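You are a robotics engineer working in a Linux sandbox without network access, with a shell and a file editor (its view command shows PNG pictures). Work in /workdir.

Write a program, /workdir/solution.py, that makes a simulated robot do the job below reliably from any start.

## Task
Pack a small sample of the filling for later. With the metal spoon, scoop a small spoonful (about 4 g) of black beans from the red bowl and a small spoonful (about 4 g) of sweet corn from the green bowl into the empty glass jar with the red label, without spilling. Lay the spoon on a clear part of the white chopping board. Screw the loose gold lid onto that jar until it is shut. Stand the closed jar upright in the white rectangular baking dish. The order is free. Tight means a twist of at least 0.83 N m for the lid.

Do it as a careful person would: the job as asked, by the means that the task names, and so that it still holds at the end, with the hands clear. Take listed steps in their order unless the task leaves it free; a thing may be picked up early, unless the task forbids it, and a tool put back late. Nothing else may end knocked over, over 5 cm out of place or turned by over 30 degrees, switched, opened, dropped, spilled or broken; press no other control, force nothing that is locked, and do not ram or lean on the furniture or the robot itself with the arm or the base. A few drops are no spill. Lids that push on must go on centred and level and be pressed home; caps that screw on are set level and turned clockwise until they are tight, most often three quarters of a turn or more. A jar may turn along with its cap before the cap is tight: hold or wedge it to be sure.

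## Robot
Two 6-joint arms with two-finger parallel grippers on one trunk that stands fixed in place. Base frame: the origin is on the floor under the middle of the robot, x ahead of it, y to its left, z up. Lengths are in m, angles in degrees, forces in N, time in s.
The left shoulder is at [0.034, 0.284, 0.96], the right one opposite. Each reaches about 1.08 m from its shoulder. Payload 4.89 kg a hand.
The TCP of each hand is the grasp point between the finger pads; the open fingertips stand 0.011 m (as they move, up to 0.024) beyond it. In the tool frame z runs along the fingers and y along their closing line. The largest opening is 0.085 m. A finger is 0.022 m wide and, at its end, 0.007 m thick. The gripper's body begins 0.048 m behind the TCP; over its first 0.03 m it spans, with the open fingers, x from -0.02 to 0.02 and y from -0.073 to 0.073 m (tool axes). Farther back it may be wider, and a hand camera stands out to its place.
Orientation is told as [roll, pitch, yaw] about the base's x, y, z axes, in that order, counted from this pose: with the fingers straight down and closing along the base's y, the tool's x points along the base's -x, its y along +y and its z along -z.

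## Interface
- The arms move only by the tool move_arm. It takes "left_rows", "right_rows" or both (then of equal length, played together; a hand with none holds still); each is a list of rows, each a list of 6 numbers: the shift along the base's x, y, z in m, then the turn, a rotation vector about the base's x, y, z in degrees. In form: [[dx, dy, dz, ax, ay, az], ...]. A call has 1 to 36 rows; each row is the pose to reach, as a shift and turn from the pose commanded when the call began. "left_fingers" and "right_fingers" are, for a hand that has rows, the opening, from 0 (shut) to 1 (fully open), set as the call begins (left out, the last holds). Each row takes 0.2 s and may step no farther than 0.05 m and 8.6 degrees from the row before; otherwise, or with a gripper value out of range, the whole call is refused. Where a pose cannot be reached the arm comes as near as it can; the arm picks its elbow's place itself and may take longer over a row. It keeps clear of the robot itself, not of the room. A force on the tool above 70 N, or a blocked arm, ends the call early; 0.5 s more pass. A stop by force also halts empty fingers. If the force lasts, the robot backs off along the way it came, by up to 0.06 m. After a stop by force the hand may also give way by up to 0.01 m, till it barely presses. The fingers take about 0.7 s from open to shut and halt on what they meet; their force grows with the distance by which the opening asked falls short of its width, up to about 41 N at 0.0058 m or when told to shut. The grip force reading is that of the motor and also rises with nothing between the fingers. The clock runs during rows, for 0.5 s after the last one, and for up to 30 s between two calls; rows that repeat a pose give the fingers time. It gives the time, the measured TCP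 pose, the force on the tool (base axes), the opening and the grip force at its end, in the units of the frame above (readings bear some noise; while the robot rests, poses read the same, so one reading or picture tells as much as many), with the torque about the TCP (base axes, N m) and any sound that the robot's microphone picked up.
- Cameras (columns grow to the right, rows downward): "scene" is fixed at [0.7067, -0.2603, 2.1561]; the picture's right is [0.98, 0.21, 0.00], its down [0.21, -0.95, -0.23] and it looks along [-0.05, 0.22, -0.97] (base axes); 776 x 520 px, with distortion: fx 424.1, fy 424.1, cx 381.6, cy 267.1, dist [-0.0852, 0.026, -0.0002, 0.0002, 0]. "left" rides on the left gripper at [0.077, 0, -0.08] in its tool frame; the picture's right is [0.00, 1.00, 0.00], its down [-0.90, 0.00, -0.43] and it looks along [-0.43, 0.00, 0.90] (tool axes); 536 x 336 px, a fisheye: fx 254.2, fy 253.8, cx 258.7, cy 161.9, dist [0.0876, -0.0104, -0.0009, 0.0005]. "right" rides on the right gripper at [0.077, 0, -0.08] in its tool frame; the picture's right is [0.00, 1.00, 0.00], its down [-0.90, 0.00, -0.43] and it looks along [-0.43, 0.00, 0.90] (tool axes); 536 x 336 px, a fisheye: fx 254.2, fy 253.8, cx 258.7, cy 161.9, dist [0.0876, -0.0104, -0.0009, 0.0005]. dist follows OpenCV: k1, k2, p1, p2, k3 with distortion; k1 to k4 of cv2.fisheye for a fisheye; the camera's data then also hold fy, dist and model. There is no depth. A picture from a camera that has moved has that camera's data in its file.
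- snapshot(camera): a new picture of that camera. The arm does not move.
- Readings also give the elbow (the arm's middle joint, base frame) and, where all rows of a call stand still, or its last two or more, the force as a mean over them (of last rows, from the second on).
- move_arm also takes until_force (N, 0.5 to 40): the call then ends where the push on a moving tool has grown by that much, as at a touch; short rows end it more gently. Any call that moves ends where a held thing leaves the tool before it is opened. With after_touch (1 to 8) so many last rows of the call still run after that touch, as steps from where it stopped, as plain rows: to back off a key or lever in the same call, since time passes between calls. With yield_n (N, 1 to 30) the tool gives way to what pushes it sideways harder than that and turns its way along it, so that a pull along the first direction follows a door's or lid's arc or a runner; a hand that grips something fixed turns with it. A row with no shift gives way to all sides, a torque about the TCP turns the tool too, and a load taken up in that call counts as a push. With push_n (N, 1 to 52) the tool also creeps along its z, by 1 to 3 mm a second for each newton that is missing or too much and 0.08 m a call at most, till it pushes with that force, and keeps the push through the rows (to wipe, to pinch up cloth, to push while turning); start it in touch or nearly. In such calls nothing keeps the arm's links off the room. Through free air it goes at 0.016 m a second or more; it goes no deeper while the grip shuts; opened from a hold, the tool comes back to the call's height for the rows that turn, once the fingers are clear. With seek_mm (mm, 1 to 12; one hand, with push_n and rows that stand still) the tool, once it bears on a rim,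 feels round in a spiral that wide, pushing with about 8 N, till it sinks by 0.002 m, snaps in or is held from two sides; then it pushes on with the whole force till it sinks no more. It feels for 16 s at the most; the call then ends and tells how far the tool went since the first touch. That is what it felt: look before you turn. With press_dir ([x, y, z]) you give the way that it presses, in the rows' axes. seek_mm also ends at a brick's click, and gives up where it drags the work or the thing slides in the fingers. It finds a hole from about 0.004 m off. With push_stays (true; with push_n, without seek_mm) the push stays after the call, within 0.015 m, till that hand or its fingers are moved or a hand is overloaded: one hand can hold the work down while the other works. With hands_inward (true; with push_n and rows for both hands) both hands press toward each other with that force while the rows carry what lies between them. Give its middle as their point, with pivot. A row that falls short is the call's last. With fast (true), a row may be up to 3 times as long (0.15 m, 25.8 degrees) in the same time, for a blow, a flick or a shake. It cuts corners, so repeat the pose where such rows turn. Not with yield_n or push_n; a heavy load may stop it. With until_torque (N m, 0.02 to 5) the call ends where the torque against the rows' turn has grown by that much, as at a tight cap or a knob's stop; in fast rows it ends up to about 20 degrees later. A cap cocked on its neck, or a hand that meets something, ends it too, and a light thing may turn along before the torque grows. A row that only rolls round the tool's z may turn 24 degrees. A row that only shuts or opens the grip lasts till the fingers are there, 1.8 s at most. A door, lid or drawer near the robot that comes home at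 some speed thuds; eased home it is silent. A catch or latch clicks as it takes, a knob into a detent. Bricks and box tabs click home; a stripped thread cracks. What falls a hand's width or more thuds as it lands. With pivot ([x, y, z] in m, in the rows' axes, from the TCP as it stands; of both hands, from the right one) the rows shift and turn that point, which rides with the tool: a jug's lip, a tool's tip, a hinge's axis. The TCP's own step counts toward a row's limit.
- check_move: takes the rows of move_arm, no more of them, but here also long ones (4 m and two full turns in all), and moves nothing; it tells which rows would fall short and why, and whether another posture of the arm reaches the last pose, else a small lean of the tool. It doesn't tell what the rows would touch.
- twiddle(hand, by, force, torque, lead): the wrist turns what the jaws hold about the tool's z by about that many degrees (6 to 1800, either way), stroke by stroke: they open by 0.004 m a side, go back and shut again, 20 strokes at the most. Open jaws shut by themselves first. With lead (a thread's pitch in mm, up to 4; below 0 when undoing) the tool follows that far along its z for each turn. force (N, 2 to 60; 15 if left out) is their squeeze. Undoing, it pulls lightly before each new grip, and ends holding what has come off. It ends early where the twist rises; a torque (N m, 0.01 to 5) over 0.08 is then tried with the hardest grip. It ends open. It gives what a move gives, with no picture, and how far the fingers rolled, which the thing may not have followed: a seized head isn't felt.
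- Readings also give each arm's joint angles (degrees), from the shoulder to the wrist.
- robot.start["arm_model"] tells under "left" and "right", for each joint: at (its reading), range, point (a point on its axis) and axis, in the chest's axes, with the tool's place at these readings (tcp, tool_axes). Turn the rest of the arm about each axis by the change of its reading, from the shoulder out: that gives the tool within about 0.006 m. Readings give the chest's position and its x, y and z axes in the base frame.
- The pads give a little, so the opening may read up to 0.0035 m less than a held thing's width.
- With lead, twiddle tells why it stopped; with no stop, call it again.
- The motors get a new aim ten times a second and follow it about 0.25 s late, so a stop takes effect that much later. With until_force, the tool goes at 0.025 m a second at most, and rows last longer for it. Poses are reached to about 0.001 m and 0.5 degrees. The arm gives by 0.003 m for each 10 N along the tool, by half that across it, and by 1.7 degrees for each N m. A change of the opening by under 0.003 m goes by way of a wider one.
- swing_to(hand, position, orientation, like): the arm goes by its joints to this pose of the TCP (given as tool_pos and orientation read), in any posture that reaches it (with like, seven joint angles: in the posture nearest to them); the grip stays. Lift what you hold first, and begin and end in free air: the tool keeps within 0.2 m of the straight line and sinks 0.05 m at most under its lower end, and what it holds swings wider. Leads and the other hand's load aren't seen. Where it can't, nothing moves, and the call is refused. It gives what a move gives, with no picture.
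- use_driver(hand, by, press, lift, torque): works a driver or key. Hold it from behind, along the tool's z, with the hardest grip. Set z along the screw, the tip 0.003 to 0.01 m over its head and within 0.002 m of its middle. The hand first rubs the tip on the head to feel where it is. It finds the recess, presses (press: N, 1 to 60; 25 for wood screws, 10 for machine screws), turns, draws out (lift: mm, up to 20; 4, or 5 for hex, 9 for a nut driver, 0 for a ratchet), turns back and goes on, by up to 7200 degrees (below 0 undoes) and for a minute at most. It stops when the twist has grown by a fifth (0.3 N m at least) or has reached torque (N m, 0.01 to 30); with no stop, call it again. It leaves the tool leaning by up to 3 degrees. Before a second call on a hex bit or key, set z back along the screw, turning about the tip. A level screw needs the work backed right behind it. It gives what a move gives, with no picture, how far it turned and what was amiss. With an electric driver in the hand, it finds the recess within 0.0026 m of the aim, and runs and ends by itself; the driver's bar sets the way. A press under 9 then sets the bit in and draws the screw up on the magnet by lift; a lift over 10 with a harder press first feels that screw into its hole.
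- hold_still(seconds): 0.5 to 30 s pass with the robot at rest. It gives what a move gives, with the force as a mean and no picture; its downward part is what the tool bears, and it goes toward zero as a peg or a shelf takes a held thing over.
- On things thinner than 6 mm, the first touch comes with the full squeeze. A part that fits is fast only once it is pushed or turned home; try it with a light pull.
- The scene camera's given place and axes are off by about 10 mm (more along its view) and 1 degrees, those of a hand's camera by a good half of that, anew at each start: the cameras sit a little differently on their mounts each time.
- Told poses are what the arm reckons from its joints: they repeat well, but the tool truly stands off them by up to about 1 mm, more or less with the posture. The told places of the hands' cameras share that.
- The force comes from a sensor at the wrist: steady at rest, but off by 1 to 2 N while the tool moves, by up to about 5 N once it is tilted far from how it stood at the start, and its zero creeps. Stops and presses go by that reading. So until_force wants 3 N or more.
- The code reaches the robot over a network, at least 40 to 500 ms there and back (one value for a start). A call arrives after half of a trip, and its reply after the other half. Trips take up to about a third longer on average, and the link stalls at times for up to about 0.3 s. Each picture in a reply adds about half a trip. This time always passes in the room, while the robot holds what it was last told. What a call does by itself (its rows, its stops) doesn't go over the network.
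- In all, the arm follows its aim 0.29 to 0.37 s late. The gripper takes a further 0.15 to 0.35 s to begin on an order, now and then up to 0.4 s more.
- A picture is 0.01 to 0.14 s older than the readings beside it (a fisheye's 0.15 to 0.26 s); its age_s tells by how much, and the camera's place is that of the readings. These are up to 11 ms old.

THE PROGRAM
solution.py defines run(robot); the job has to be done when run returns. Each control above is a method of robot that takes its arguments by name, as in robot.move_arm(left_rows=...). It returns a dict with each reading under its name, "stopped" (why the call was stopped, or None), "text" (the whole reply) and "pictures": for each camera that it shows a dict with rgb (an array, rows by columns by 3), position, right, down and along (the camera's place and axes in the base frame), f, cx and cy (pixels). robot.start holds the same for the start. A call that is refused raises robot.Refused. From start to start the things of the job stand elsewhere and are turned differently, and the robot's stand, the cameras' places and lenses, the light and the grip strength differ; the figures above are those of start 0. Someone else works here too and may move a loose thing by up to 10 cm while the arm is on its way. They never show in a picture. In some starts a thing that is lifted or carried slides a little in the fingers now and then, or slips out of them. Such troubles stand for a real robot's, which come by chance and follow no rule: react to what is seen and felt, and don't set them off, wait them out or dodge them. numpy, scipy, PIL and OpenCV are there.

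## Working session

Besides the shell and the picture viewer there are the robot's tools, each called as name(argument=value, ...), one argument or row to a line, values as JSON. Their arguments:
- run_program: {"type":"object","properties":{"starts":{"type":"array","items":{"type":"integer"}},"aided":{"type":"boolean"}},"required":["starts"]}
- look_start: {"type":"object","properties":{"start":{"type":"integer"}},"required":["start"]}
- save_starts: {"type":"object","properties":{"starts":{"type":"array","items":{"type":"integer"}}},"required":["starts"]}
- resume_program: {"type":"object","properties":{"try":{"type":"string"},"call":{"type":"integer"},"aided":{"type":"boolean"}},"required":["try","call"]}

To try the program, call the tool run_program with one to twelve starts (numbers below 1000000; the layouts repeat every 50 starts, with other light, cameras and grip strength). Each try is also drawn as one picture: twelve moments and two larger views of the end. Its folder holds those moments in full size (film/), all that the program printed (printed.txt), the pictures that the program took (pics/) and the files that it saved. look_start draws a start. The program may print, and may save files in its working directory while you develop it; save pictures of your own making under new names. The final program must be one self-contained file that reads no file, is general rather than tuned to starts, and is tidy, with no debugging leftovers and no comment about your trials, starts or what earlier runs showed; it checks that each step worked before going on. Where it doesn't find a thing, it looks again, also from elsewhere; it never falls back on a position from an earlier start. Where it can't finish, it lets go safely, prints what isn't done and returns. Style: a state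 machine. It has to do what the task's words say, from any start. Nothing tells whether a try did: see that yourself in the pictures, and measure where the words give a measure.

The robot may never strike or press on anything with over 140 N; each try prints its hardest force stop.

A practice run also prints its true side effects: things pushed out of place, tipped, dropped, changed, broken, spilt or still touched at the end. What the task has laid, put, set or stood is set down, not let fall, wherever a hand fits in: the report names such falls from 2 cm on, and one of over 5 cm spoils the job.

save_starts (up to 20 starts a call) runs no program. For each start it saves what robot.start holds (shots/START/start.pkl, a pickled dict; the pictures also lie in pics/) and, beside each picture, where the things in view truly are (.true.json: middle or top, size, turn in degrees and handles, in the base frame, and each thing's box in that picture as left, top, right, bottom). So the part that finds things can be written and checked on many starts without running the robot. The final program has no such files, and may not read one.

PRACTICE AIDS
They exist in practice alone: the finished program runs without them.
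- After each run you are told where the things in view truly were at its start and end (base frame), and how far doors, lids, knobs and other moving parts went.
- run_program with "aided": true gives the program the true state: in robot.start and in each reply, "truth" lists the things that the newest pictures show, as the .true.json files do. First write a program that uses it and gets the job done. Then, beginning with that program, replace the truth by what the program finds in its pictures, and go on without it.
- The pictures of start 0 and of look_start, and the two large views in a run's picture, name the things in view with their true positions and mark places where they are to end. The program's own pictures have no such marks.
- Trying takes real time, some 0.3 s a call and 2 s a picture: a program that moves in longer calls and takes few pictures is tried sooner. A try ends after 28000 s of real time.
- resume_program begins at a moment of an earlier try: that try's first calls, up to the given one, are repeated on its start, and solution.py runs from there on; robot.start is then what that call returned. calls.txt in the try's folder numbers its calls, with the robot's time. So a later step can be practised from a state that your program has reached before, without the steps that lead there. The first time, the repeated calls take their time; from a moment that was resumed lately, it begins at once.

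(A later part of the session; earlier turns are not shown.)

```bash
cd /workdir; cat dev/parts/35_ways.py; sed -n 1,260p dev/parts/40_job.py
```

```text
# ---------------------------------------------------------------- ways of the spoon

SPOONFUL = 4.0
SPOON_GRIP = frame((-0.078, 0.0, 0.003), aim(0, 18)) @ frame((0.0, 0.0, -PAD_MIDDLE))


def spoon_at(tip, yaw, pitch, roll=0.0):
    return frame(tip, attitude(yaw, pitch, roll)) @ frame(-Spoon.tip)


def least_pitch(behind, above):
    """The flattest pitch at which the spoon clears a rim that far behind and above its tip."""
    for pitch in np.arange(0.0, 89.0, 0.5):
        along, _, up = attitude(0, pitch) @ np.insert(Spoon.underside, 1, 0, axis=1)[::-1].T
        if np.interp(-behind, along, up) >= above + 0.003 / np.cos(np.radians(pitch)):
            return pitch
    return 89.0


def course(vessel, keys):
    """Fill in a course of the tip (rows: ahead of the axis, height, pitch, roll) so that it clears the rim."""
    keys = np.array([(*key, 0.0)[:4] for key in keys])
    marks = np.r_[0, np.cumsum(np.ceil(np.abs(np.diff(keys, axis=0) / (0.005, 0.005, 5, 10)).max(1)))]
    rows = np.column_stack([np.interp(np.arange(marks[-1] + 1), marks, values) for values in keys.T])
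    rows[:, 2] = [max(pitch, least_pitch(ahead + vessel.mouth, vessel.height - z)) for ahead, z, pitch, _ in rows]
    return rows


def spoon_way(vessel, yaw, rows):
    return np.array([spoon_at(vessel.place + ahead * heading(yaw) + z * UP, yaw, pitch, roll)
                     for ahead, z, pitch, roll in rows])


def showing(bowl):
    """Where the spoon is held up to the cameras."""
    return 0.0, bowl.height + 0.06, 10


def scooping(bowl):
    """Dip the tip into the filling, push it to the far wall and lift it along the wall."""
    level, wall, bottom = bowl.level, bowl.mouth - 0.0085, bowl.level - bowl.depth
    return course(bowl, [showing(bowl), (-0.01, level + 0.03, 45), (-0.016, level + 0.012, 52), (-0.003, bottom, 52),
                         (0.012, bottom, 38), (wall - 0.02, bottom, 25), (wall - 0.005, bottom + 0.003, 20),
                         (wall - 0.002, level + 0.004, 15), (wall, level + 0.014, 10), (wall, bowl.height + 0.002, 5),
                         (wall - 0.01, bowl.height + 0.025, 5), showing(bowl)])


def emptying(bowl, winding):
    """Roll the spoon over, low in the bowl, so that its load falls back."""
    low = (0.02, bowl.level + 0.024, 35)
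    return course(bowl, [showing(bowl), low, (*low, -80 * winding), (0.01, bowl.height + 0.02, 25, -30 * winding),
                         showing(bowl)])


def pouring(jar):
    """From just short of the jar, put the tip into its mouth and tip the spoon."""
    keys = [(-0.025, 0.04, 10), (0.012, 0.027, 15), (0.012, 0.006, 25), (0.012, -0.005, 38), (0.008, -0.013, 50),
            (0.008, -0.018, 62), (0.008, -0.018, 68)]
    return course(jar, [(ahead, jar.height + z, pitch) for ahead, z, pitch in keys])


def clear_places(board, view):
    """Poses in which the spoon lies on bare board, each with its distance from all else."""
    chart = Chart((-0.16, -0.136), (0.16, 0.136), 0.002)
    rgb, seen = view.sample(placed(board.pose, chart.points(board.height)))
    bare = seen & (rgb[..., 2] > 0.6 * np.median(rgb[seen][:, 2]))
    free = chart.step * ndimage.distance_transform_edt(np.pad(bare, 1))[1:-1, 1:-1]
    outline = np.concatenate(mirrored(Spoon.edge, (1, -1, 1)))
    for x, y, yaw in itertools.product(np.arange(-0.12, 0.121, 0.015), np.arange(-0.1, 0.101, 0.0125), range(0, 360, 15)):
        pose = frame((x, y, board.height), attitude(yaw))
        margin = ndimage.map_coordinates(free, chart.cell(placed(pose, outline)).T, order=0).min()
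        if margin > 0.008:
            yield board.pose @ pose, margin


def laying(hold, rest, pitch):
    """The tool's way to lay the spoon: its bowl is set down first, then the handle turns down between the pads."""
    rocked = [rest @ frame(Spoon.hub, attitude(0, angle)) @ frame(-Spoon.hub) @ np.linalg.inv(hold) @ frame(PAD_MIDDLE * UP)
              for angle in np.linspace(pitch, 7, 4)]
    way = [drawn_back(frame(spot(pads), rocked[0][:3, :3]), PAD_MIDDLE) for pads in rocked]
    return [raised(way[0], 0.05), *way]


def over_jar(place, yaw, height):
    """The tool's pose that holds the lid's lower edge that high over the rim of a jar at this place."""
    return frame(place + (Jar.height + LID_PICK + height) * UP, aim(yaw, 90))


def load_mask(spoon_pose, view, filling):
    """A chart of the spoon's bowl, and where on it the filling lies; reflections in its back part are left out."""
    chart = Chart((0.03, -0.026), (0.102, 0.026), 0.0005)
    points = chart.points(0.013)
    rim = np.concatenate([Spoon.edge[10:], (Spoon.edge[10:] * (1, -1, 1))[::-1]])
    inside = cv2.fillPoly(np.zeros(chart.shape, np.uint8), [np.round(chart.cell(rim)[:, ::-1]).astype(np.int32)], 1) > 0
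    if filling == "black":
        light = view.sample(placed(spoon_pose, points))[0][..., :2].mean(2) + 6
        covered = light < 0.6 * np.median(light[inside & (points[..., 0] < 0.06)])
    else:
        covered = view.sample(placed(spoon_pose, points), view.tints[filling])[0] > 0.5
    disk = cv2.getStructuringElement(cv2.MORPH_ELLIPSE, (7, 7))
    covered = ndimage.binary_opening(ndimage.binary_closing(covered, disk) & inside, disk)
    return chart, ndimage.binary_propagation(covered & (points[..., 0] > 0.07), mask=covered)


def load_on(spoon_pose, view, filling):
    """The area of the spoon's bowl that the filling covers, in square mm."""
    chart, covered = load_mask(spoon_pose, view, filling)
    return float(covered.sum() * (1000 * chart.step) ** 2)
# ---------------------------------------------------------------- the job

USUAL_COUNTER = 0.9
# Where the left hand looks at the counter from: x, y, height, yaw, dip.  The right hand mirrors it.
TOUR = [(0.58, 0.42, 0.33, 180, 90), (0.62, 0.36, 0.27, 270, 60), (0.78, 0.32, 0.31, 290, 55),
        (0.62, 0.24, 0.27, 80, 72)]
HOVER = 0.07                            # height of the last look before a grasp from above
SPOON_PICK, LID_PICK = 0.026, 0.0225    # the TCP's height over the thing's foot in these grasps
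SPOON_GAP, LID_GAP = 0.036, 0.076       # how far the fingers are open before them
SEATED, CLOSED = 0.005, 0.009           # how far the lid is over the rim once it sits on the neck, and when shut
TIGHT = 1.05                            # N m: the twist to which the lid is turned
PATIENCE = 10                           # how often any one state may be entered
STEPS = ("beans in the jar", "corn in the jar", "spoon on the board", "lid tight", "jar in the dish")


class Job:
    """The state machine.  Each state is a method that does and checks one step and returns the next state."""

    def __init__(self, robot):
        self.link, self.room = Link(robot), Room(USUAL_COUNTER)
        self.left, self.right = self.arms = [Arm(self.link, name, self.room) for name in ("left", "right")]
        self.left.partner, self.right.partner = self.right, self.left
        self.bare = None                # places at which the counter was seen to be bare
        self.to_scoop = [self.room.beans, self.room.corn]
        self.spoonful = False           # the spoon holds what the jar lacks
        self.lid_turn = None            # how far the lid has been turned since it was set on the neck
        self.done = set()
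        self.trouble = None

    def run(self, state):
        visits = collections.Counter()
        while state:
            visits[state] += 1
            try:
                state = state() if visits[state] <= PATIENCE else self.give_up()
            except Trouble as trouble:
                print(f"{state.__name__}: {trouble}")
                self.trouble, state = trouble, self.recover

    def next_step(self):
        """The state that goes on from how things stand."""
        spoon = self.room.spoon
        if self.bare is None:
            return self.survey
        if "spoon on the board" not in self.done:
            if spoon.carrier is not self.right:
                return self.pass_spoon if spoon.carrier else self.pick_spoon
            return self.lay_spoon if not self.to_scoop else self.pour if self.spoonful else self.scoop
        if "lid tight" not in self.done:
            if not self.left.grounded:
                return self.hold_jar
            return self.tighten if self.lid_turn is not None else self.set_lid if self.right.held else self.pick_lid
        return self.carry_jar if self.room.jar.carrier else self.grip_jar

    # -- looking

    def tour(self, shift=(0.0, 0.0, 0.0), turn=0.0):
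        """Pictures of the whole counter, from the hands that are free."""
        views = []
        for (x, y, height, yaw, dip), arm in itertools.product(TOUR, self.arms):
            place = np.array([x, arm.side * y, self.room.counter + height]) + shift
            with contextlib.suppress(OutOfReach):
                if not arm.held:
                    arm.go(frame(place, aim(arm.side * (yaw + turn), dip)))
                    views.append(arm.look())
        return views

    def view_from(self, arm, target, distance, elevation, offside=15.0):
        """A picture of the target from about that far and high."""
        for stretch, tilt in ((1.0, 0), (1.0, 12), (1.0, -12), (1.3, 0), (1.3, 12), (1.3, -15), (1.6, -20)):
            poses = arm.viewpoints(target, stretch * distance, min(elevation + tilt, 90), offside)
            for k in arm.ranked([[pose] for pose in poses], need=0.012, beside=arm.fixed_beside())[:3]:
                with contextlib.suppress(OutOfReach):
                    arm.go(poses[k])
                    return arm.look()
        raise OutOfReach(f"the {arm.name} hand finds no place to look from")

    def locate(self, thing, views, chart, ruled_out=()):
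        """Find the thing in the views; tells whether it was seen."""
        room = self.room
        may_touch = (thing, room.board, room.dish) if thing.handled else (thing,)

        def allowed(pose):
            return room.footroom(spot(pose), may_touch) > 0 and all(apart(spot(pose), place) > 0.03 for place in ruled_out)

        def standing(pose, reach):
            yaw = bearing(pose[:3, 0]) if len(thing.yaws) > 1 else 0.0
            return settled(thing, frame(at_height(spot(pose), room.ground(thing, spot(pose))), attitude(yaw)), views, reach)

        pose, score = find(thing, views, chart, room.counter, allowed)
        fits = [standing(pose, 0.009 * thing.handled)] if score else []
        fits += [standing(thing.rest, 0.0)] if thing.rest is not None and not ruled_out else []
        pose, score = max(fits, key=lambda fit: fit[1], default=(None, 0.0))
        if score >= thing.plain:
            thing.rest = pose
        return score >= thing.plain

    def sight(self, thing, views):
        """Find the thing again near its last place; tells how far it has moved."""
        before = thing.place
        if not self.locate(thing, views, Chart.around(before, 0.13, 0.0025)):
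            raise Lost(thing, "is not to be seen at its place")
        return apart(before, thing.place)

    def search(self, thing):
        """Look for a thing round its last place, and then all over the counter, from ever other sides."""
        if thing.rest is not None:
            thing.rest = frame(at_height(thing.place, self.room.ground(thing, thing.place)), attitude(thing.yaw))
            views = []
            for arm, elevation in itertools.product(self.arms, (70, 50)):
                with contextlib.suppress(OutOfReach):
                    if not arm.held:
                        views.append(self.view_from(arm, thing.place + thing.height / 2 * UP, 0.34, elevation))
                        if self.locate(thing, views, Chart.around(thing.place, 0.2, 0.0025)):
                            return
            if views:
                thing.ruled_out.append(thing.place)
        for shift, turn in (((0.0, 0.0, 0.0), 0), ((0.05, 0.08, -0.02), 25), ((-0.03, -0.08, 0.0), -25)):
            views = self.tour(shift, turn)
            if views and self.locate(thing, views, WORK_AREA, thing.ruled_out):
                return
        raise Trouble(f"the {thing.name} is nowhere to be seen")

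    def refit(self, thing, views):
        """Find how a thing sits in the hand."""
        pose, score = in_hand(thing, views)
        if score < 0.5:
            raise Trouble(f"the {thing.name} is not to be seen in the hand")
        thing.carrier.hold = np.linalg.inv(thing.carrier.pose) @ pose

    def survey(self):
        """Look the counter over, calibrate the cameras on it and find the things."""
        room = self.room
        views = [arm.look() for arm in self.arms] + self.tour()
        errors, room.counter, bare = calibrate(views, room.counter)
        for arm in self.arms:
            arm.mount_error = errors[arm.name]
        for thing in [thing for thing in room.things if not self.locate(thing, views, WORK_AREA)]:
            self.search(thing)
        self.bare = bare
        return self.pick_spoon

    # -- taking and setting down

    def pick_way(self, arm, thing, height, yaws, gap):
        """Where the hand hovers over a flat thing and where it nearly grasps it; the first yaw is the best."""
        leaning = 0.02 / np.ptp(yaws)
        grasps = [frame(thing.place + height * UP, aim(yaw, 90)) for yaw in yaws]
        return arm.best([[raised(grasp, HOVER), raised(grasp, 0.006)] for grasp in grasps],
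                        [leaning * abs(yaw - yaws[0]) for yaw in yaws], need=0.003, gap=gap, ignore=(thing,),
                        beside=arm.fixed_beside())

    def pick(self, arm, thing, way, gap, widths):
        """Take a flat thing from above, after a last look from just over it."""
        for _ in range(4):
            before, above = thing.pose, way()[0]
            arm.go(above, gap=gap)
            self.sight(thing, [arm.look()])
            lengths, turns = strides([before, thing.pose])
            if lengths[0] < 0.008 and turns[0] < 8:
                break
        else:
            raise Trouble(f"the {thing.name} does not stay in place")
        grasp = thing.pose @ np.linalg.inv(before) @ raised(above, -HOVER)
        arm.follow([raised(grasp, 0.03)], STEADY)
        if arm.follow([grasp], GENTLE, until_force=7) and arm.pose[2, 3] > grasp[2, 3] + 0.003:
            raise Lost(thing, "or something else is under a finger")
        arm.grip(0.0)
        if not widths[0] < arm.gap < widths[1]:
            raise Lost(thing, "is not squarely between the fingers")
        arm.take(thing)
        arm.follow([raised(grasp, 0.03)], GENTLE)

    def set_down(self, arm, pose):
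        """Lower what the hand holds until it stands, near this pose of the tool."""
        arm.go(raised(pose, 0.02), STEADY)
        if not arm.follow([raised(pose, -0.008)], CREEP, until_force=4):
            raise Trouble(f"the {arm.held.name} meets no ground")

    def free_places(self, thing, near, room_needed):
        """Places of bare counter with that much room round them, the nearest first."""
        places = np.unique(np.round(self.bare[:, :2] / 0.02), axis=0) * 0.02
        places = [at_height(place, self.room.counter) for place in sorted(places, key=lambda place: apart(place, near))]
        return (place for place in places if place[0] > self.bare[:, 0].min() + room_needed / 2
                and self.room.footroom(place, (thing,)) > room_needed)

    # -- the spoon

    def spoon_pick_way(self, arm):
        spoon = self.room.spoon
        return self.pick_way(arm, spoon, SPOON_PICK, [spoon.yaw + turn for turn in (0, -6, 6, -12, 12)], SPOON_GAP)

    def take_spoon(self, arm):
        self.pick(arm, self.room.spoon, lambda: self.spoon_pick_way(arm), SPOON_GAP, (0.004, 0.013))
        arm.hold = np.linalg.inv(frame(SPOON_PICK * UP, aim(0, 90)))
        self.room.spoon.level_only = self.spoonful = False

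    def pick_spoon(self):
        try:
            self.spoon_pick_way(self.left)
        except OutOfReach:
            return self.fetch_spoon
        self.take_spoon(self.left)
        return self.pass_spoon

    def fetch_spoon(self):
        """The right hand brings a spoon that lies out of the left hand's reach nearer to it."""
        arm = self.right
        places = itertools.islice(self.free_places(self.room.spoon, (0.6, 0.2), 0.11), 40)
        ways = [[frame(place + (SPOON_PICK + 0.02) * UP, aim(180, 90))] for place in places]
        goal = raised(arm.best(ways, [0.0001 * k for k in range(len(ways))], gap=SPOON_GAP)[0], -0.02)
        self.take_spoon(arm)
        arm.go(raised(goal, 0.02), STEADY)
        arm.follow([goal], GENTLE, until_force=5)
        arm.let_go(SPOON_GAP, HOVER)
        return self.pick_spoon

    def pass_spoon(self):
        """The left hand offers the handle, low over free counter, and the right hand takes it by its end."""
        room, giver, taker = self.room, self.left, self.right
        offers = [frame((x, y, room.counter + height), attitude(yaw, 15)) for height in (0.1, 0.16, 0.22)
                  for x in (0.55, 0.62, 0.69) for y in (0.0, 0.1, 0.2, 0.3, 0.4, 0.5) for yaw in (70, 95)]
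        offers = [offers[k] for k in giver.ranked([[giver.carrying(offer)] for offer in offers], need=0.02)]
        risks = [0.1 * offer[2, 3] + 0.01 * apart(spot(offer), room.spoon.place)
                 - 0.3 * min(room.footroom(placed(offer, Spoon.edge)), 0.05) for offer in offers]
        _, grip = taker.best([[drawn_back(offer @ SPOON_GRIP, 0.05), offer @ SPOON_GRIP] for offer in offers], risks,
                             need=0.015, gap=0.04)
        giver.go(giver.carrying(grip @ np.linalg.inv(SPOON_GRIP)))
        taker.go(drawn_back(room.spoon.pose @ SPOON_GRIP, 0.05), gap=0.04)
        self.refit(room.spoon, [giver.look(), taker.look()])
        grip = room.spoon.pose @ SPOON_GRIP
        taker.follow([drawn_back(grip, 0.04), grip], (0.012, 4.0))
        taker.grip(0.0)
        if not 0.007 < taker.gap < 0.016:
            raise Trouble("the right hand has missed the spoon's handle")
        taker.take(room.spoon)
        giver.let_go(WIDEST_GAP, HOVER)
        return self.next_step()

    def approaches(self, vessel, rows, winding):
        """The yaws, each with the tool's way, at which the spoon can run a course; the best first."""
        arm, yaws = self.right, range(-90, 181, 10)
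        ways = [arm.carrying(spoon_way(vessel, yaw, rows[::2])) for yaw in yaws]
        return [(yaws[k], ways[k]) for k in arm.ranked(ways, ignore=(vessel,), need=0.008)
                if arm.winding(ways[k][0]) == winding]

    def take_stations(self, approaches, target, distance):
        """Bring the spoon to the start of a course, and the left camera to where it watches; gives the yaw."""
        for offsets in ((0, -20, 20, -40, 40), (-60, 60, -80, 80, -100, 100)):
            for yaw, way in approaches:
                posts = self.left.viewpoints(placed(way[0] @ self.right.hold, [target])[0], distance, 56, 18,
                                             [yaw + 180 + offset for offset in offsets])
                swept = self.right.balls(way[::2]).reshape(-1, 4)
                order = self.left.ranked([[post] for post in posts], [0.0004 * abs(offset) for offset in offsets],
                                         need=0.002, beside=swept)
                with contextlib.suppress(OutOfReach):
                    if order:
                        self.right.go(way[0], STEADY if self.room.spoon.level_only else BRISK)
                        self.left.go(posts[order[0]])
                        return yaw
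```

```bash
cd /workdir; sed -n 260,560p dev/parts/40_job.py
```

```text
                        return yaw
        raise OutOfReach("the spoon finds no way in")

    def inspect(self, vessel):
        """Look at the spoon and at the vessel below it; gives the load and how far the vessel has moved."""
        views = [self.left.look(), self.right.look()]
        self.refit(self.room.spoon, views)
        return self.to_scoop[0].weigh(self.room.spoon.pose, views[0]), self.sight(vessel, views)

    def scoop(self):
        """Scoop until the spoon holds what the jar lacks; a load that is too large goes back."""
        bowl, jar, spoon, arm = self.to_scoop[0], self.room.jar, self.room.spoon, self.right
        approaches = []
        for winding in arm.winding(arm.pose) * np.array([1] if spoon.level_only else [1, -1]):
            if self.approaches(jar, pouring(jar), winding):
                approaches += self.approaches(bowl, np.concatenate([scooping(bowl), emptying(bowl, winding)]), winding)
        yaw = self.take_stations(approaches, (0.07, 0.0, 0.012), 0.14)
        _, moved = self.inspect(bowl)
        for attempt in range(10):
            if moved > 0.015:
                return self.scoop
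            spoon.level_only = True
            arm.follow(arm.carrying(spoon_way(bowl, yaw, scooping(bowl))), SCOOPING)
            load, moved = self.inspect(bowl)
            excess = bowl.given + load - SPOONFUL
            if abs(excess) < 0.8 + 0.1 * attempt:
                self.spoonful = True
                return self.pour
            bowl.depth = float(np.clip(bowl.depth - 0.0007 * np.clip(excess, -4, 4), -0.004, 0.016))
            if excess > 0 and moved < 0.015:
                arm.follow(arm.carrying(spoon_way(bowl, yaw, emptying(bowl, arm.winding(arm.pose)))), STEADY)
        raise Trouble(f"no spoonful of the right size comes out of the {bowl.name}")

    def pour(self):
        """Tip the spoon into the jar's mouth, until it is seen to be empty."""
        bowl, jar, spoon, arm = self.to_scoop[0], self.room.jar, self.room.spoon, self.right
        yaw = self.take_stations(self.approaches(jar, pouring(jar), arm.winding(arm.pose)), (0.085, 0.0, 0.0), 0.165)
        load, moved = self.inspect(jar)
        if moved > 0.015:
            return self.pour
        for _ in range(2):
            way = arm.carrying(spoon_way(jar, yaw, pouring(jar)))
            arm.follow(way, GENTLE)
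            arm.follow(way[::-1], STEADY)
            left_over, moved = self.inspect(jar)
            if left_over < 1.0 or moved > 0.015:
                break
        bowl.given += max(load - left_over, 0.0)
        spoon.level_only = self.spoonful = False
        if bowl.given > SPOONFUL - 1.7:
            self.done.add(STEPS[0] if bowl is self.room.beans else STEPS[1])
            self.to_scoop.pop(0)
        return self.next_step()

    def spoon_lay_way(self, places):
        """The best of these places (pose, margin) for the spoon, and the right hand's way to lay it there."""
        options = [(rest, margin, pitch) for rest, margin in places for pitch in (14, 22, 30)]
        ways = [laying(self.right.hold, rest, pitch) for rest, _, pitch in options]
        for k in self.right.ranked([way[:2] + [raised(way[-1], 0.02)] for way in ways],
                                   [0.0003 * pitch - min(margin, 0.03) for _, margin, pitch in options],
                                   need=0.015, laden=False, gap=0.04):
            return options[k][0], ways[k]
        raise OutOfReach("no clear place for the spoon is within reach")

    def release_spoon(self, rest, way):
        self.right.follow([raised(way[1], 0.008)], STEADY)
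        self.right.follow(way[1:], (0.005, 4.0), until_force=8)
        self.right.let_go(0.04, 0.05)
        self.room.spoon.rest = rest

    def lay_spoon(self):
        """Lay the spoon where the board is bare, and see that it lies there."""
        board, spoon, arm = self.room.board, self.room.spoon, self.right
        view = self.view_from(self.left, board.place, 0.4, 58)
        self.sight(board, [view])
        self.left.rest()
        places = sorted(clear_places(board, view), key=lambda place: apart(spot(place[0]), arm.base) - 10 * place[1])
        rest, way = self.spoon_lay_way(places[:150])
        arm.go(way[0])
        views = [self.view_from(self.left, board.place, 0.4, 58), arm.look()]
        if self.sight(board, views[:1]) > 0.01:
            return self.lay_spoon
        self.refit(spoon, views)
        self.release_spoon(*self.spoon_lay_way([(rest, 0.0)]))
        arm.grip(WIDEST_GAP)
        if self.sight(spoon, [self.left.look(), self.view_from(arm, spoon.place, 0.24, 65)]) > 0.02:
            return self.pick_spoon
        self.done.add("spoon on the board")
        return self.next_step()

    # -- the lid

    def side_grips(self, dip):
        """Ways in which a hand closes in on the jar's side, its camera below it."""
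        middle = self.room.jar.place + (0.082 + 0.0003 * dip) * UP
        grips = [drawn_back(frame(middle, aim(yaw, dip, 180)), 0.00022 * dip) for yaw in range(-180, 180, 10)]
        return [[drawn_back(grip, 0.085), drawn_back(grip, 0.055), drawn_back(grip, 0.025), grip] for grip in grips]

    def seize_jar(self, arm, way):
        """Close in on the jar by this way, steering by the hand's camera, and grip it."""
        jar, before = self.room.jar, self.room.jar.place
        arm.go(way[0], gap=WIDEST_GAP)
        for pose in (way[1], way[-1]):
            (ahead, aside, _), facing, score = close_up(jar, arm.look())
            if score < 0.55 or abs(ahead) > 0.015 or abs(aside) > 0.01:
                raise Lost(jar, "is not in front of the hand")
            jar.rest = shifted(jar.rest, facing @ (0.4 * ahead, aside, 0.0))
            arm.follow([shifted(pose, jar.place - before)], (0.012, 4.0))
        arm.grip(0.0)
        if not 0.069 < arm.gap < 0.08:
            raise Lost(jar, "is not between the fingers")
        arm.take(jar)

    def lid_pick_way(self):
        return self.pick_way(self.right, self.room.lid, LID_PICK, (180, *range(60, 301, 15)), LID_GAP)

    def hold_jar(self):
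        """The left hand holds the jar still, at a place where the right hand can turn the lid on it."""
        jar, holder, capper = self.room.jar, self.left, self.right
        if holder.held:
            self.put_aside(holder)
        if capper.held:
            capper.rest()
        fetching = list(self.lid_pick_way()) if self.lid_turn is None and not capper.held else []
        for place in itertools.chain([jar.place], itertools.islice(self.free_places(jar, jar.place, 0.06), 80)):
            turning = [over_jar(place, yaw, -0.01) for yaw in range(60, 301, 30)]
            if not capper.ranked([turning + [over_jar(place, 270, 0.03)]], ignore=(jar,), need=0.012, laden=False):
                continue
            swept = capper.balls(turning + fetching, gap=0.069, laden=False).reshape(-1, 4) - (0, 0, 0, 0.012)
            shift, ways = place - jar.place, self.side_grips(20)
            for k in holder.ranked([way + [shifted(way[-1], shift)] for way in ways], need=0.003, gap=WIDEST_GAP,
                                   ignore=(jar,), beside=swept):
                self.seize_jar(holder, ways[k])
                if shift.any():
                    holder.follow([raised(holder.pose, 0.015)], GENTLE)
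                    self.set_down(holder, shifted(ways[k][-1], shift))
                holder.grounded = True
                return self.next_step()
        raise OutOfReach("the hands cannot reach the jar and the lid together")

    def pick_lid(self):
        self.pick(self.right, self.room.lid, self.lid_pick_way, LID_GAP, (0.055, 0.066))
        return self.set_lid

    def set_lid(self):
        """Set the lid on the neck, press it level, and turn it until the thread has it."""
        arm, jar, lid = self.right, self.room.jar, self.room.lid
        arm.go(over_jar(jar.place, 270, 0.03), STEADY)
        on_rim = frame(jar.place + jar.height * UP, lid.pose[:3, :3])
        for width in (5, 10):
            arm.follow(arm.carrying([raised(on_rim, 0.006)]), GENTLE)
            arm.follow(arm.carrying([raised(on_rim, -0.015)]), CREEP, until_force=5)
            arm.send(arm.pose[None], push_n=15, seek_mm=width)
            seated = SEATED < on_rim[2, 3] - lid.place[2] < 2 * CLOSED
            if seated:
                break
            arm.follow([raised(arm.pose, 0.012)], GENTLE)
        if not seated:
            return self.retake_lid
        arm.grounded, self.lid_turn = True, 0.0
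        while self.lid_turn < 180 and not arm.follow(arm.carrying([lid.pose @ frame(axes=attitude(-45))]), (0.01, 8.0),
                                                     push_n=6, until_torque=0.5):
            self.lid_turn += 45
        self.left.hold = np.linalg.inv(self.left.pose) @ shifted(jar.pose, (lid.place - jar.place) * (1, 1, 0))
        arm.part_with_held()
        lid.rest = None
        return self.tighten if self.lid_turn >= 135 else self.undo_lid

    def tighten(self):
        """Turn the lid on, stroke by stroke, until the twist has risen far enough."""
        arm, jar = self.right, self.room.jar
        grasp = over_jar(jar.place, 180, -CLOSED)
        arm.grip(WIDEST_GAP)
        if np.linalg.norm(spot(arm.pose) - spot(grasp)) > 0.008:
            arm.go(raised(grasp, 0.04))
        arm.follow([grasp], (0.008, 8.0))
        reply = self.link.call("twiddle", hand=arm.name, by=720, force=40, torque=TIGHT, lead=3)
        self.lid_turn += abs(reply["fingers rolled"])
        if "asked" not in (reply["stopped"] or ""):
            raise Trouble("the lid does not come tight")
        if self.lid_turn < 170:
            return self.undo_lid
        self.done.add("lid tight")
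        arm.let_go(WIDEST_GAP, 0.04)
        arm.rest()
        self.left.let_go(WIDEST_GAP, 0.085)
        return self.grip_jar

    def undo_lid(self):
        """Turn a lid that has jammed on the thread off again."""
        arm, lid = self.right, self.room.lid
        self.link.call("twiddle", hand=arm.name, by=-720, force=40, lead=-3)
        if arm.gap > 0.066:
            raise Trouble("the lid does not come off")
        lid.rest, self.lid_turn = frame(spot(arm.pose) - LID_PICK * UP), None
        arm.take(lid)
        return self.retake_lid

    def retake_lid(self):
        """The lid does not go on as the two are held: let go of both, so as to take them anew."""
        self.right.follow([raised(self.right.pose, 0.03)], GENTLE)
        self.put_aside(self.right)
        self.left.let_go(WIDEST_GAP, 0.085)
        raise Lost(self.room.jar, "does not take the lid")

    # -- the dish

    def into_dish(self, start, hold):
        """Ways that bring the jar, held like this, to the floor of the dish; and a penalty for each."""
        dish = self.room.dish
        places = placed(dish.pose, [(x, y, dish.floor) for x in (0, -0.04, 0.04) for y in (0, -0.02, 0.02)])
        feet = [frame(place, attitude(yaw)) for place in places for yaw in range(0, 360, 10)]
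        ways = []
        for down in feet @ np.linalg.inv(hold):
            above = raised(down, dish.height + 0.02)
            lifted = raised(start, above[2, 3] - start[2, 3])
            ways.append([*between([lifted, above], [0, 1], np.linspace(0, 1, 10)), down])
        return ways, [0.2 * apart(spot(foot), dish.place) for foot in feet]

    def grip_jar(self):
        """Take the jar so that the hand will clear the dish's rim."""
        jar = self.room.jar
        self.sight(self.room.dish, [self.view_from(self.left, self.room.dish.place, 0.38, 58)])
        for dip, arm in itertools.product((35, 27), self.arms):
            ways = self.side_grips(dip)
            for k in arm.ranked(ways, ignore=(jar,), gap=WIDEST_GAP, need=0.006):
                onward, _ = self.into_dish(ways[k][-1], np.linalg.inv(ways[k][-1]) @ jar.pose)
                if any(arm.leeway(way, ignore=(jar,), gap=0.075).min() > 0.008 and arm.continuous(way) for way in onward):
                    arm.partner.rest()
                    self.seize_jar(arm, ways[k])
                    arm.follow([raised(arm.pose, 0.015)], GENTLE)
                    return self.carry_jar
        raise OutOfReach("no hand can bring the jar to the dish")

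    def carry_jar(self):
        """Stand the jar in the dish, and see that it stands there."""
        jar, dish = self.room.jar, self.room.dish
        arm = jar.carrier
        *_, above, down = arm.best(*self.into_dish(arm.pose, arm.hold), laden=False)
        arm.go(above, STEADY)
        if self.sight(dish, [self.view_from(arm.partner, dish.place, 0.42, 58)]) > 0.01:
            arm.partner.rest()
            return self.carry_jar
        arm.follow([raised(down, 0.02)], GENTLE)
        if not arm.follow([raised(down, -0.008)], CREEP, until_force=4):
            raise Trouble("the jar meets no floor in the dish")
        arm.let_go(WIDEST_GAP, 0.09)
        self.sight(jar, [self.view_from(arm, jar.place + 0.1 * UP, 0.3, 50)])
        if jar.place[2] < self.room.counter + dish.floor / 2:
            return self.grip_jar
        self.done.add("jar in the dish")
        arm.rest()
        return None

    # -- setbacks

    def put_aside(self, arm):
        """Set down what the hand holds, on the nearest free part of the counter."""
        thing = arm.held
        places = itertools.islice(self.free_places(thing, thing.place, 0.11 if thing is self.room.spoon else 0.06), 40)
        rests = [frame(place, attitude(thing.yaw + turn)) for place in places for turn in (0, -45, 45)]
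        if thing is self.room.spoon and arm is self.right:
            rest, way = self.spoon_lay_way([(rest, 0.0) for rest in rests])
            arm.go(way[0], STEADY)
            self.release_spoon(rest, way)
        else:
            ways = [[raised(pose, 0.02)] for pose in arm.carrying(rests)]
            self.set_down(arm, raised(arm.best(ways, [0.0001 * k for k in range(len(ways))])[0], -0.02))
            arm.let_go(arm.gap + 0.03, 0.07)

    def recover(self):
        """Let go of what stands, back off, and find what has gone astray."""
        trouble = self.trouble
        for arm in (self.right, self.left):
            arm.shunned.append(arm.aimed)
            with contextlib.suppress(OutOfReach):
                if arm.held and not arm.grounded:
                    arm.follow([raised(arm.pose, 0.04)], GENTLE)
                elif arm.held is not self.room.jar:
                    arm.stand_clear()
        if self.lid_turn is not None:
            self.room.lid.rest = None
        if isinstance(trouble, Lost):
            self.search(trouble.thing)
        return self.next_step()

    def give_up(self):
        """Put down what the hands hold and tell what is left to do."""
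        for arm in (self.right, self.left):
            with contextlib.suppress(Trouble):
                if arm.held and not arm.grounded:
                    self.put_aside(arm)
                arm.stand_clear()
        print("Not done:", ", ".join(step for step in STEPS if step not in self.done))
        return None


def run(robot):
    job = Job(robot)
    job.run(job.survey)
```

```bash
cd /workdir; cat dev/build.py dev/logger.py dev/off.py dev/loads.py dev/x_injar.py dev/x_probe.py dev/dry_stubs.py dev/dryall.sh
```

```text
"""build.py [final] [extra=file] [resume=dir:state[:n]] [stop=state]"""
import sys,glob,pickle
opt=dict(a.split('=',1) if '=' in a else (a,1) for a in sys.argv[1:])
src=''.join(open(f).read().rstrip()+'\n\n\n' for f in sorted(glob.glob('/workdir/dev/parts/*.py'))).rstrip()+'\n'
if 'final' not in opt:
    if 'extra' in opt: src+='\n\n'+open(opt['extra']).read()
    src+=open('/workdir/dev/logger.py').read()
    if 'stop' in opt: src+='STOP_AT=%r\n'%opt['stop']
    if 'resume' in opt:
        d,state,*n=opt['resume'].split(':'); log=pickle.load(open(glob.glob('/workdir/'+d+'/**/log.pkl',recursive=True)[0],'rb'))
        s=[e for e in log['events'] if e['state']==state][int(n[0]) if n else 0]; s['arm_model']=log.get('arm_model')
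        src+='RESUME=%r\n'%pickle.dumps(s); print('resume',d,'call',s['calls'])
open('/workdir/solution.py','w').write(src); compile(src,'solution.py','exec')


# ---- development logging
import pickle, traceback, functools
LOG={'views':[],'events':[]}; TAG=['']; CTX={}
NAMES={'bean bowl':'bean bowl','corn bowl':'corn bowl','sauce jar':'jar','lid':'lid','spoon':'spoon','chopping board':'board','dish':'dish'}
np.set_printoptions(suppress=True,precision=4,linewidth=200)
_LOGF=open('log.txt','w'); _TRACE=open('trace.txt','w'); say=print
def print(*a,**k): say(*a,**k,file=_LOGF,flush=True)
def now(): return CTX['job'].link.readings['t']
def true_of(thing):
    for t in CTX['job'].link.readings.get('truth') or []:
        if NAMES.get(t['name'])==thing.name and (thing.name!='board' or 'top' in t): return t
_vinit=View.__init__
def _vlog(self,picture,hand,err,balls):
    _vinit(self,picture,hand,err,balls)
    e=dict(hand=hand,err=np.array(err),balls=balls.astype(np.float32),origin=self.told_origin,sum=int(self.rgb.sum()),tag=TAG[0])
    job=CTX.get('job')
    if job and hasattr(job,'arms'):
        for A in job.arms: e[A.name]=dict(pose=A.pose,gap=A.gap,hold=A.hold,held=A.held.name if A.held else None)
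        r=job.link.readings; e['t']=r['t']; e['truth']=r.get('truth')
        e['belief']={t.name:t.pose for t in job.room.things if t.rest is not None}; e['counter']=job.room.counter
        for A in job.arms:
            t=A.held and true_of(A.held)
            if t and A.name==hand: print('  %.0f held %s off %s tilt %s gap %.4f'%(r['t'],A.held.name,((t['centre']-placed(A.held.pose,[(0,0,A.held.height/2)])[0])@A.held.pose[:3,:3]*1000).round(1),t.get('tilt'),A.gap))
    LOG['views'].append(e); self.entry=e; self.index=len(LOG['views'])-1
View.__init__=_vlog
_climb=climb
def climb(*a,**k):
    r=_climb(*a,**k); CTX.setdefault('scores',[]).append(r[1]); return r
def wrapm(name,after=None,before=None):
    f=getattr(Job,name)
    @functools.wraps(f)
    def g(self,*a,**k):
        c=before(self,*a,**k) if before else None
        r=f(self,*a,**k)
        if after: after(self,r,c,*a,**k)
        return r
    setattr(Job,name,g)
wrapm('__init__',before=lambda self,robot: CTX.update(job=self))
def err_of(thing):
    t=true_of(thing)
    if not t: return ''
    return 'err %s'%((thing.place[:2]-np.array(t.get('centre') or t['top'])[:2])*1000).round(1)
_close_up=close_up
def close_up(jar,view):
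    r=_close_up(jar,view); t=true_of(jar)
    print('  %.0f own view %d %.2f off %s'%(now(),view.index,r[2],(r[0]*1000).round(1)),'true off %s'%((t['centre']-jar.place)@r[1]*1000).round(1)[:2] if t else '')
    return r
def _loc(self,r,c,thing,views,*a,**k):
    sc=sorted(CTX['scores'],reverse=True)
    print('  %.0f locate %s %s views %s best %.2f rest %s'%(now(),thing.name,r,[v.index for v in views][-2:],sc[0] if sc else 0,' '.join('%.2f'%s for s in sc[1:4])), '%s %d %s'%(thing.place[:2].round(4),round(thing.yaw),err_of(thing)) if r else '')
wrapm('locate',_loc,lambda self,*a,**k: CTX.update(scores=[]))
def _refit(self,r,c,sp,views):
    d=np.linalg.inv(c)@sp.pose
    for v in views: v.entry['spoon']=sp.pose
    t=true_of(sp)
    print('  %.0f refit %s %.2f views %s shift %s turn %s'%(now(),sp.name,CTX['scores'][-1],[v.index for v in views],(spot(d)*1000).round(1),Rotation.from_matrix(d[:3,:3]).as_rotvec(True).round(1)), 'err %s'%((placed(sp.pose,[(0,0,sp.height/2)])[0]-t['centre'])*1000).round(1) if t else '')
wrapm('refit',_refit,lambda self,sp,views: sp.pose)
_cal=calibrate
def calibrate(*a):
    r=_cal(*a); print('  calibrated z %.4f'%r[1],len(r[2]),(r[0]['left']*1000).round(1),(r[0]['right']*1000).round(1)); return r
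def _insp(self,r,c,vessel):
    b=self.to_scoop[0]; LOG['views'][-2]['tag']='load %s %.4f'%(b.filling,b.depth); print('load %s %s depth %.4f -> %.2f g (%d)'%(vessel.name,b.filling,b.depth,r[0],r[0]*b.cover))
wrapm('inspect',_insp)
def snapshot_state(job,state):
    return dict(state=state,calls=CTX.get('calls',0),counter=job.room.counter,rest=[t.rest for t in job.room.things],
        arms=[(a.mount_error,a.held.name if a.held else None,a.hold,a.grounded) for a in job.arms],
        to_scoop=[b.name for b in job.to_scoop],done=set(job.done),bare=job.bare,lid_turn=job.lid_turn,spoonful=job.spoonful,extra=[{k:v for k,v in t.__dict__.items() if k in('handled','level_only','depth','given')} for t in job.room.things])
def restore(job,s):
    job.room.counter=s['counter']; by={t.name:t for t in job.room.things}
    for t,r in zip(job.room.things,s['rest']): t.rest=r
    for a,(e,h,hold,anch) in zip(job.arms,s['arms']):
        a.mount_error,a.hold,a.grounded=e,hold,anch
        if h: a.held=by[h]; by[h].carrier=a
    job.to_scoop=[by[n] for n in s['to_scoop']]; job.done=set(s['done'])
    job.bare,job.lid_turn,job.spoonful=s['bare'],s['lid_turn'],s['spoonful']
    for t,e in zip(job.room.things,s['extra']): t.__dict__.update(e)
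for _n in [n for n in 'survey feel_counter pick_spoon fetch_spoon pass_spoon scoop pour lay_spoon hold_jar pick_lid set_lid tighten undo_lid retake_lid carry_jar grip_jar finish recover give_up'.split() if hasattr(Job,n)]:
    def _b(self,*a,_n=_n,**k):
        TAG[0]=_n; print('== %s t=%.0f call=%d'%(_n,now(),CTX.get('calls',0))); LOG['events'].append(snapshot_state(self,_n))
        if _n==globals().get('STOP_AT'): raise SystemExit
    wrapm(_n,before=_b)
_call=Link.call
def _lcall(self,control,**a):
    before=self.readings; r=_call(self,control,**a); CTX['calls']=CTX.get('calls',0)+1
    if any('sound' in k or 'heard' in k for k in r): print('  %.0f'%r['t'],{k:r[k] for k in r if 'sound' in k or 'heard' in k})
    if control=='move_arm' and not r.get('stopped') and 'push_n' not in a:
        for n in('left','right'):
            if n+'_rows' in a:
                miss=np.array(r[n+'_tool_pos'])-before[n+'_tool_pos']-np.array(a[n+'_rows'][-1][:3])
                if np.linalg.norm(miss)>0.003: print('  %.0f SHORT %s miss %s at %s %s q %s'%(r['t'],n,(miss*1000).round(),r[n+'_tool_pos'],r[n+'_orientation'],r[n+'_joint angles']),[l for l in r['text'].splitlines() if not l.startswith(('left_','right_','t:','chest'))])
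    if control!='snapshot':
        for n in('left','right'):
            if n+'_rows' in a or a.get('hand')==n: say(CTX['calls'],'%.1f'%r['t'],TAG[0],n,len(a.get(n+'_rows',[])),'row',np.round(a.get(n+'_rows',[[0]])[-1],4),{k:v for k,v in a.items() if 'rows' not in k},'->',r[n+'_tool_pos'],r[n+'_orientation'],'F',r[n+'_force'],r[n+'_ft_torque'],'gap',r[n+'_finger_gap'],r[n+'_finger_force'],r.get('stopped') or '',file=_TRACE,flush=True)
    if control=='twiddle': print('  rolled',r.get('fingers rolled'),r.get('strokes'),'gaps',r['left_finger_gap'],r['right_finger_gap'])
    if 'push_n' in a: print('  push: lid at %.4f'%(CTX['job'].room.jar.place[2]+Jar.height-CTX['job'].room.lid.place[2]),r['right_force'],r['right_ft_torque'],((CTX['job'].room.lid.place-CTX['job'].room.jar.place)[:2]*1000).round(1))
    if r.get('stopped'): print('  %.0f stop [%s] %s'%(r['t'],control,r['stopped'][:70]),'L',np.array(r['left_tool_pos']),np.array(r['left_force']),'R',np.array(r['right_tool_pos']),np.array(r['right_force']))
    return r
Link.call=_lcall
_run=run
def run(robot):
    try:
        if globals().get('RESUME'):
            s=pickle.loads(RESUME); CTX['calls']=s['calls']
            robot.start.setdefault('arm_model',s['arm_model']); LOG['arm_model']=s['arm_model']
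            job=Job(robot); restore(job,s); job.run(getattr(job,s['state']))
        else:
            LOG['arm_model']=robot.start['arm_model']; _run(robot)
    except SystemExit: pass
    except Exception: print(traceback.format_exc(limit=-6)); say(traceback.format_exc(limit=-1)[-300:])
    finally:
        print('end t=%.0f'%now()); say(sorted(CTX['job'].done)); pickle.dump(LOG,open('log.pkl','wb'))
"""offline helpers"""
import glob, json, os, sys, time, pickle
from PIL import Image
for _f in sorted(glob.glob('/workdir/dev/parts/*.py')): exec(compile(open(_f).read(),_f,'exec'))
np.set_printoptions(suppress=True,precision=4,linewidth=200)
def loadpic(f):
    d=json.load(open(f[:-4]+'.json')); d['rgb']=np.array(Image.open(f).convert('RGB')); return d
def loadrun(d):
    """views of a run, with the log's entries"""
    log=pickle.load(open(glob.glob(d+'/**/log.pkl',recursive=True)[0],'rb')); out=[]
    fs=[f for f in sorted(glob.glob(d+'/pics/*.png')) if 'scene' not in f]
    for e in log['views']:
        for f in fs:
            if e['hand'] in os.path.basename(f) and np.allclose(json.load(open(f[:-4]+'.json'))['position'],e['origin'],atol=1e-6) and np.array(Image.open(f).convert('RGB')).sum()==e['sum']:
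                v=View(loadpic(f),e['hand'],e['err'],e['balls']); v.file=f; v.log=e; v.tag=e['tag']; out.append(v); fs.remove(f); break
        else: print('no picture for',e['tag'])
    return out,log
def plane(v,o,ex,ey,w,h,res):
    a,b=np.meshgrid((np.arange(w)-w/2)*res,(np.arange(h)-h/2)*res)
    return v.sample(np.array(o)+a[...,None]*np.array(ex)+b[...,None]*np.array(ey))[0].astype(np.uint8)
from cam0 import grid
def save(im,f='/tmp/a.png'): Image.fromarray(np.clip(im,0,255).astype(np.uint8)).save(f)
def tile(ims,cols):
    h=max(i.shape[0] for i in ims);w=max(i.shape[1] for i in ims)
    out=np.zeros((h*((len(ims)+cols-1)//cols),w*cols,3),np.uint8)
    for k,i in enumerate(ims):
        if i.ndim==2: i=np.dstack([i]*3)
        out[(k//cols)*h:(k//cols)*h+i.shape[0],(k%cols)*w:(k%cols)*w+i.shape[1]]=np.clip(i,0,255)
    return out
NAMES={'bean bowl':'beans','corn bowl':'corn','sauce jar':'jar','lid':'lid','spoon':'spoon','chopping board':'board','dish':'dish'}
def true_things(s):
    T={}
    for f in glob.glob(f'/workdir/shots/{s%50}/pics/*.true.json'):
        for t in json.load(open(f))['things']: T[NAMES[t['name']]]=frame(at_height(t.get('centre') or t['top'],0.91),attitude(t['yaw']))
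    if 'lid' not in T: T['lid']=frame(spot(T['board'])+[-0.36,-0.03,0],attitude(-90))
    return T
class FakeRobot:
    """kinematic stand-in"""
    class Refused(Exception): pass
    def __init__(s,k):
        s.start=pickle.load(open(f'/workdir/shots/{k}/start.pkl','rb')); s.r=dict(s.start); s.rows=0; s.calls=0
    def move_arm(s,**a):
        for n in('left','right'):
            if n+'_rows' in a:
                rows=np.array(a[n+'_rows']); s.rows+=len(rows); s.calls+=1; assert len(rows)<=36,len(rows)
                P=np.array([np.eye(4)]+[frame(r[:3],Rotation.from_rotvec(r[3:],True).as_matrix()) for r in rows]); l,t=strides(P)
                assert l.max()<=0.05 and t.max()<=8.6,(l,t)
                s.r[n+'_tool_pos']=np.array(s.r[n+'_tool_pos'])+rows[-1,:3]
                s.r[n+'_orientation']=(Rotation.from_rotvec(rows[-1,3:],True)*Rotation.from_euler('xyz',s.r[n+'_orientation'],True)).as_euler('xyz',True)
                if n+'_fingers' in a: s.r[n+'_finger_gap']=a[n+'_fingers']*0.085
        return dict(s.r)
def fake(k):
    room=Room(0.91); link=Link(FakeRobot(k)); L,R=Arm(link,'left',room),Arm(link,'right',room); L.partner,R.partner=R,L
    for n,p in true_things(k).items(): getattr(room,n).rest=p
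    return room,L,R
def dataset():
    D={}
    for k,(vl,e,z) in pickle.load(open('/tmp/data.pkl','rb')).items():
        vs=[]
        for f,l in vl:
            v=View(loadpic('/workdir/'+f),l['hand'],e[l['hand']],l['balls']); v.file=f; v.log=l; v.tag=l['tag']; vs.append(v)
        D[k]=vs
    return D
def overlay(v,thing,pose,col=(0,255,255),im=None,scale=1,outline=None):
    im=cv2.resize(v.rgb,None,fx=scale,fy=scale,interpolation=cv2.INTER_CUBIC) if im is None else im
    o=np.concatenate([w for k,w,_ in thing.signs if k=='edge']) if outline is None else outline
    for p in v.pixels(placed(pose,o.mean(1))): cv2.circle(im,tuple(int(round(x)) for x in ((p+0.5)*scale-0.5)*8),6,col,-1,cv2.LINE_AA,3)
    return im
import sys; sys.path.insert(0,'/workdir/dev')
exec(open('/workdir/dev/off.py').read())
ims=[]
for d in sys.argv[1:]:
    vs,log=loadrun(d)
    for v in vs:
        if v.hand=='left' and v.tag.startswith('load') and 'spoon' in v.log:
            P=v.log['spoon']; f=v.tag.split()[1]; ch,m=load_mask(P,v,f); im=v.sample(placed(P,ch.points(0.013)))[0].astype(np.uint8)
            im=cv2.resize(im,None,fx=1.5,fy=1.5); cs,_=cv2.findContours(cv2.resize(m.astype(np.uint8),None,fx=1.5,fy=1.5),cv2.RETR_LIST,cv2.CHAIN_APPROX_NONE); cv2.drawContours(im,cs,-1,(0,255,255),1)
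            cv2.putText(im,'%s %.0f %d'%(d.split('start')[1],1000*float(v.tag.split()[2]),m.sum()/4),(2,14),0,0.5,(0,255,0),1); ims.append(im)
        if v.hand=='left' and v.tag=='in jar':
            ims.append(plane(v,spot(v.log['belief']['jar'])+0.008*UP,(1,0,0),(0,-1,0),158,218,0.00048))
save(tile(ims,10))
_pour=Job.pour
def pour(self):
    r=_pour(self)
    if not self.spoonful:
        TAG[0]='in jar'
        with contextlib.suppress(Trouble): self.view_from(self.left, self.room.jar.place + Jar.height * UP, 0.13, 90, 22)
    return r
Job.pour=pour
def carry_jar(self):
    jar = self.room.jar; arm = jar.carrier
    *_, above, down = arm.best(*self.into_dish(arm.pose, arm.hold), laden=False)
    way = arm.route(above, arm.partner.balls()[0]); marks = paced(way, 0.025, 8)
    for pose in between(way, marks, np.arange(1, marks[-1] + 1)):
        arm.follow([pose], STEADY); arm.look(); print(spot(arm.pose), arm.gap, arm.reading('force'), arm.reading('ft_torque'))
    return None
Job.carry_jar=carry_jar
class _V:
    def sample(s,points):
        rgb=np.full(points.shape,200.0); rgb[(np.abs(points[...,0]-0.965)<0.05)&(np.abs(points[...,1]+0.27)<0.095)]=0; rgb[points[...,1]>-0.105]=0
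        return rgb,np.ones(points.shape[:2],bool)
Arm.look=lambda self:_V()
Dry.twiddle=lambda s,**a: dict({**s.r,'fingers rolled':109},text='the twist at the wrist rose to the torque asked for',stopped='the twist at the wrist rose to the torque asked for')
_mv=Dry.move_arm
Dry.move_arm=lambda s,**a: dict(_mv(s,**a),text='')
_print=print
def print(*a,**k):
    if isinstance(a[0],int): _print(*a,**k)
cd /workdir; (python3 dev/dry.py 0 1 2 3 4 5 6 7 8 9 > /tmp/o1 2>&1 &  python3 dev/dry.py 10 11 12 13 14 15 16 17 18 19 > /tmp/o2 2>&1; wait); cat /tmp/o1 /tmp/o2
```

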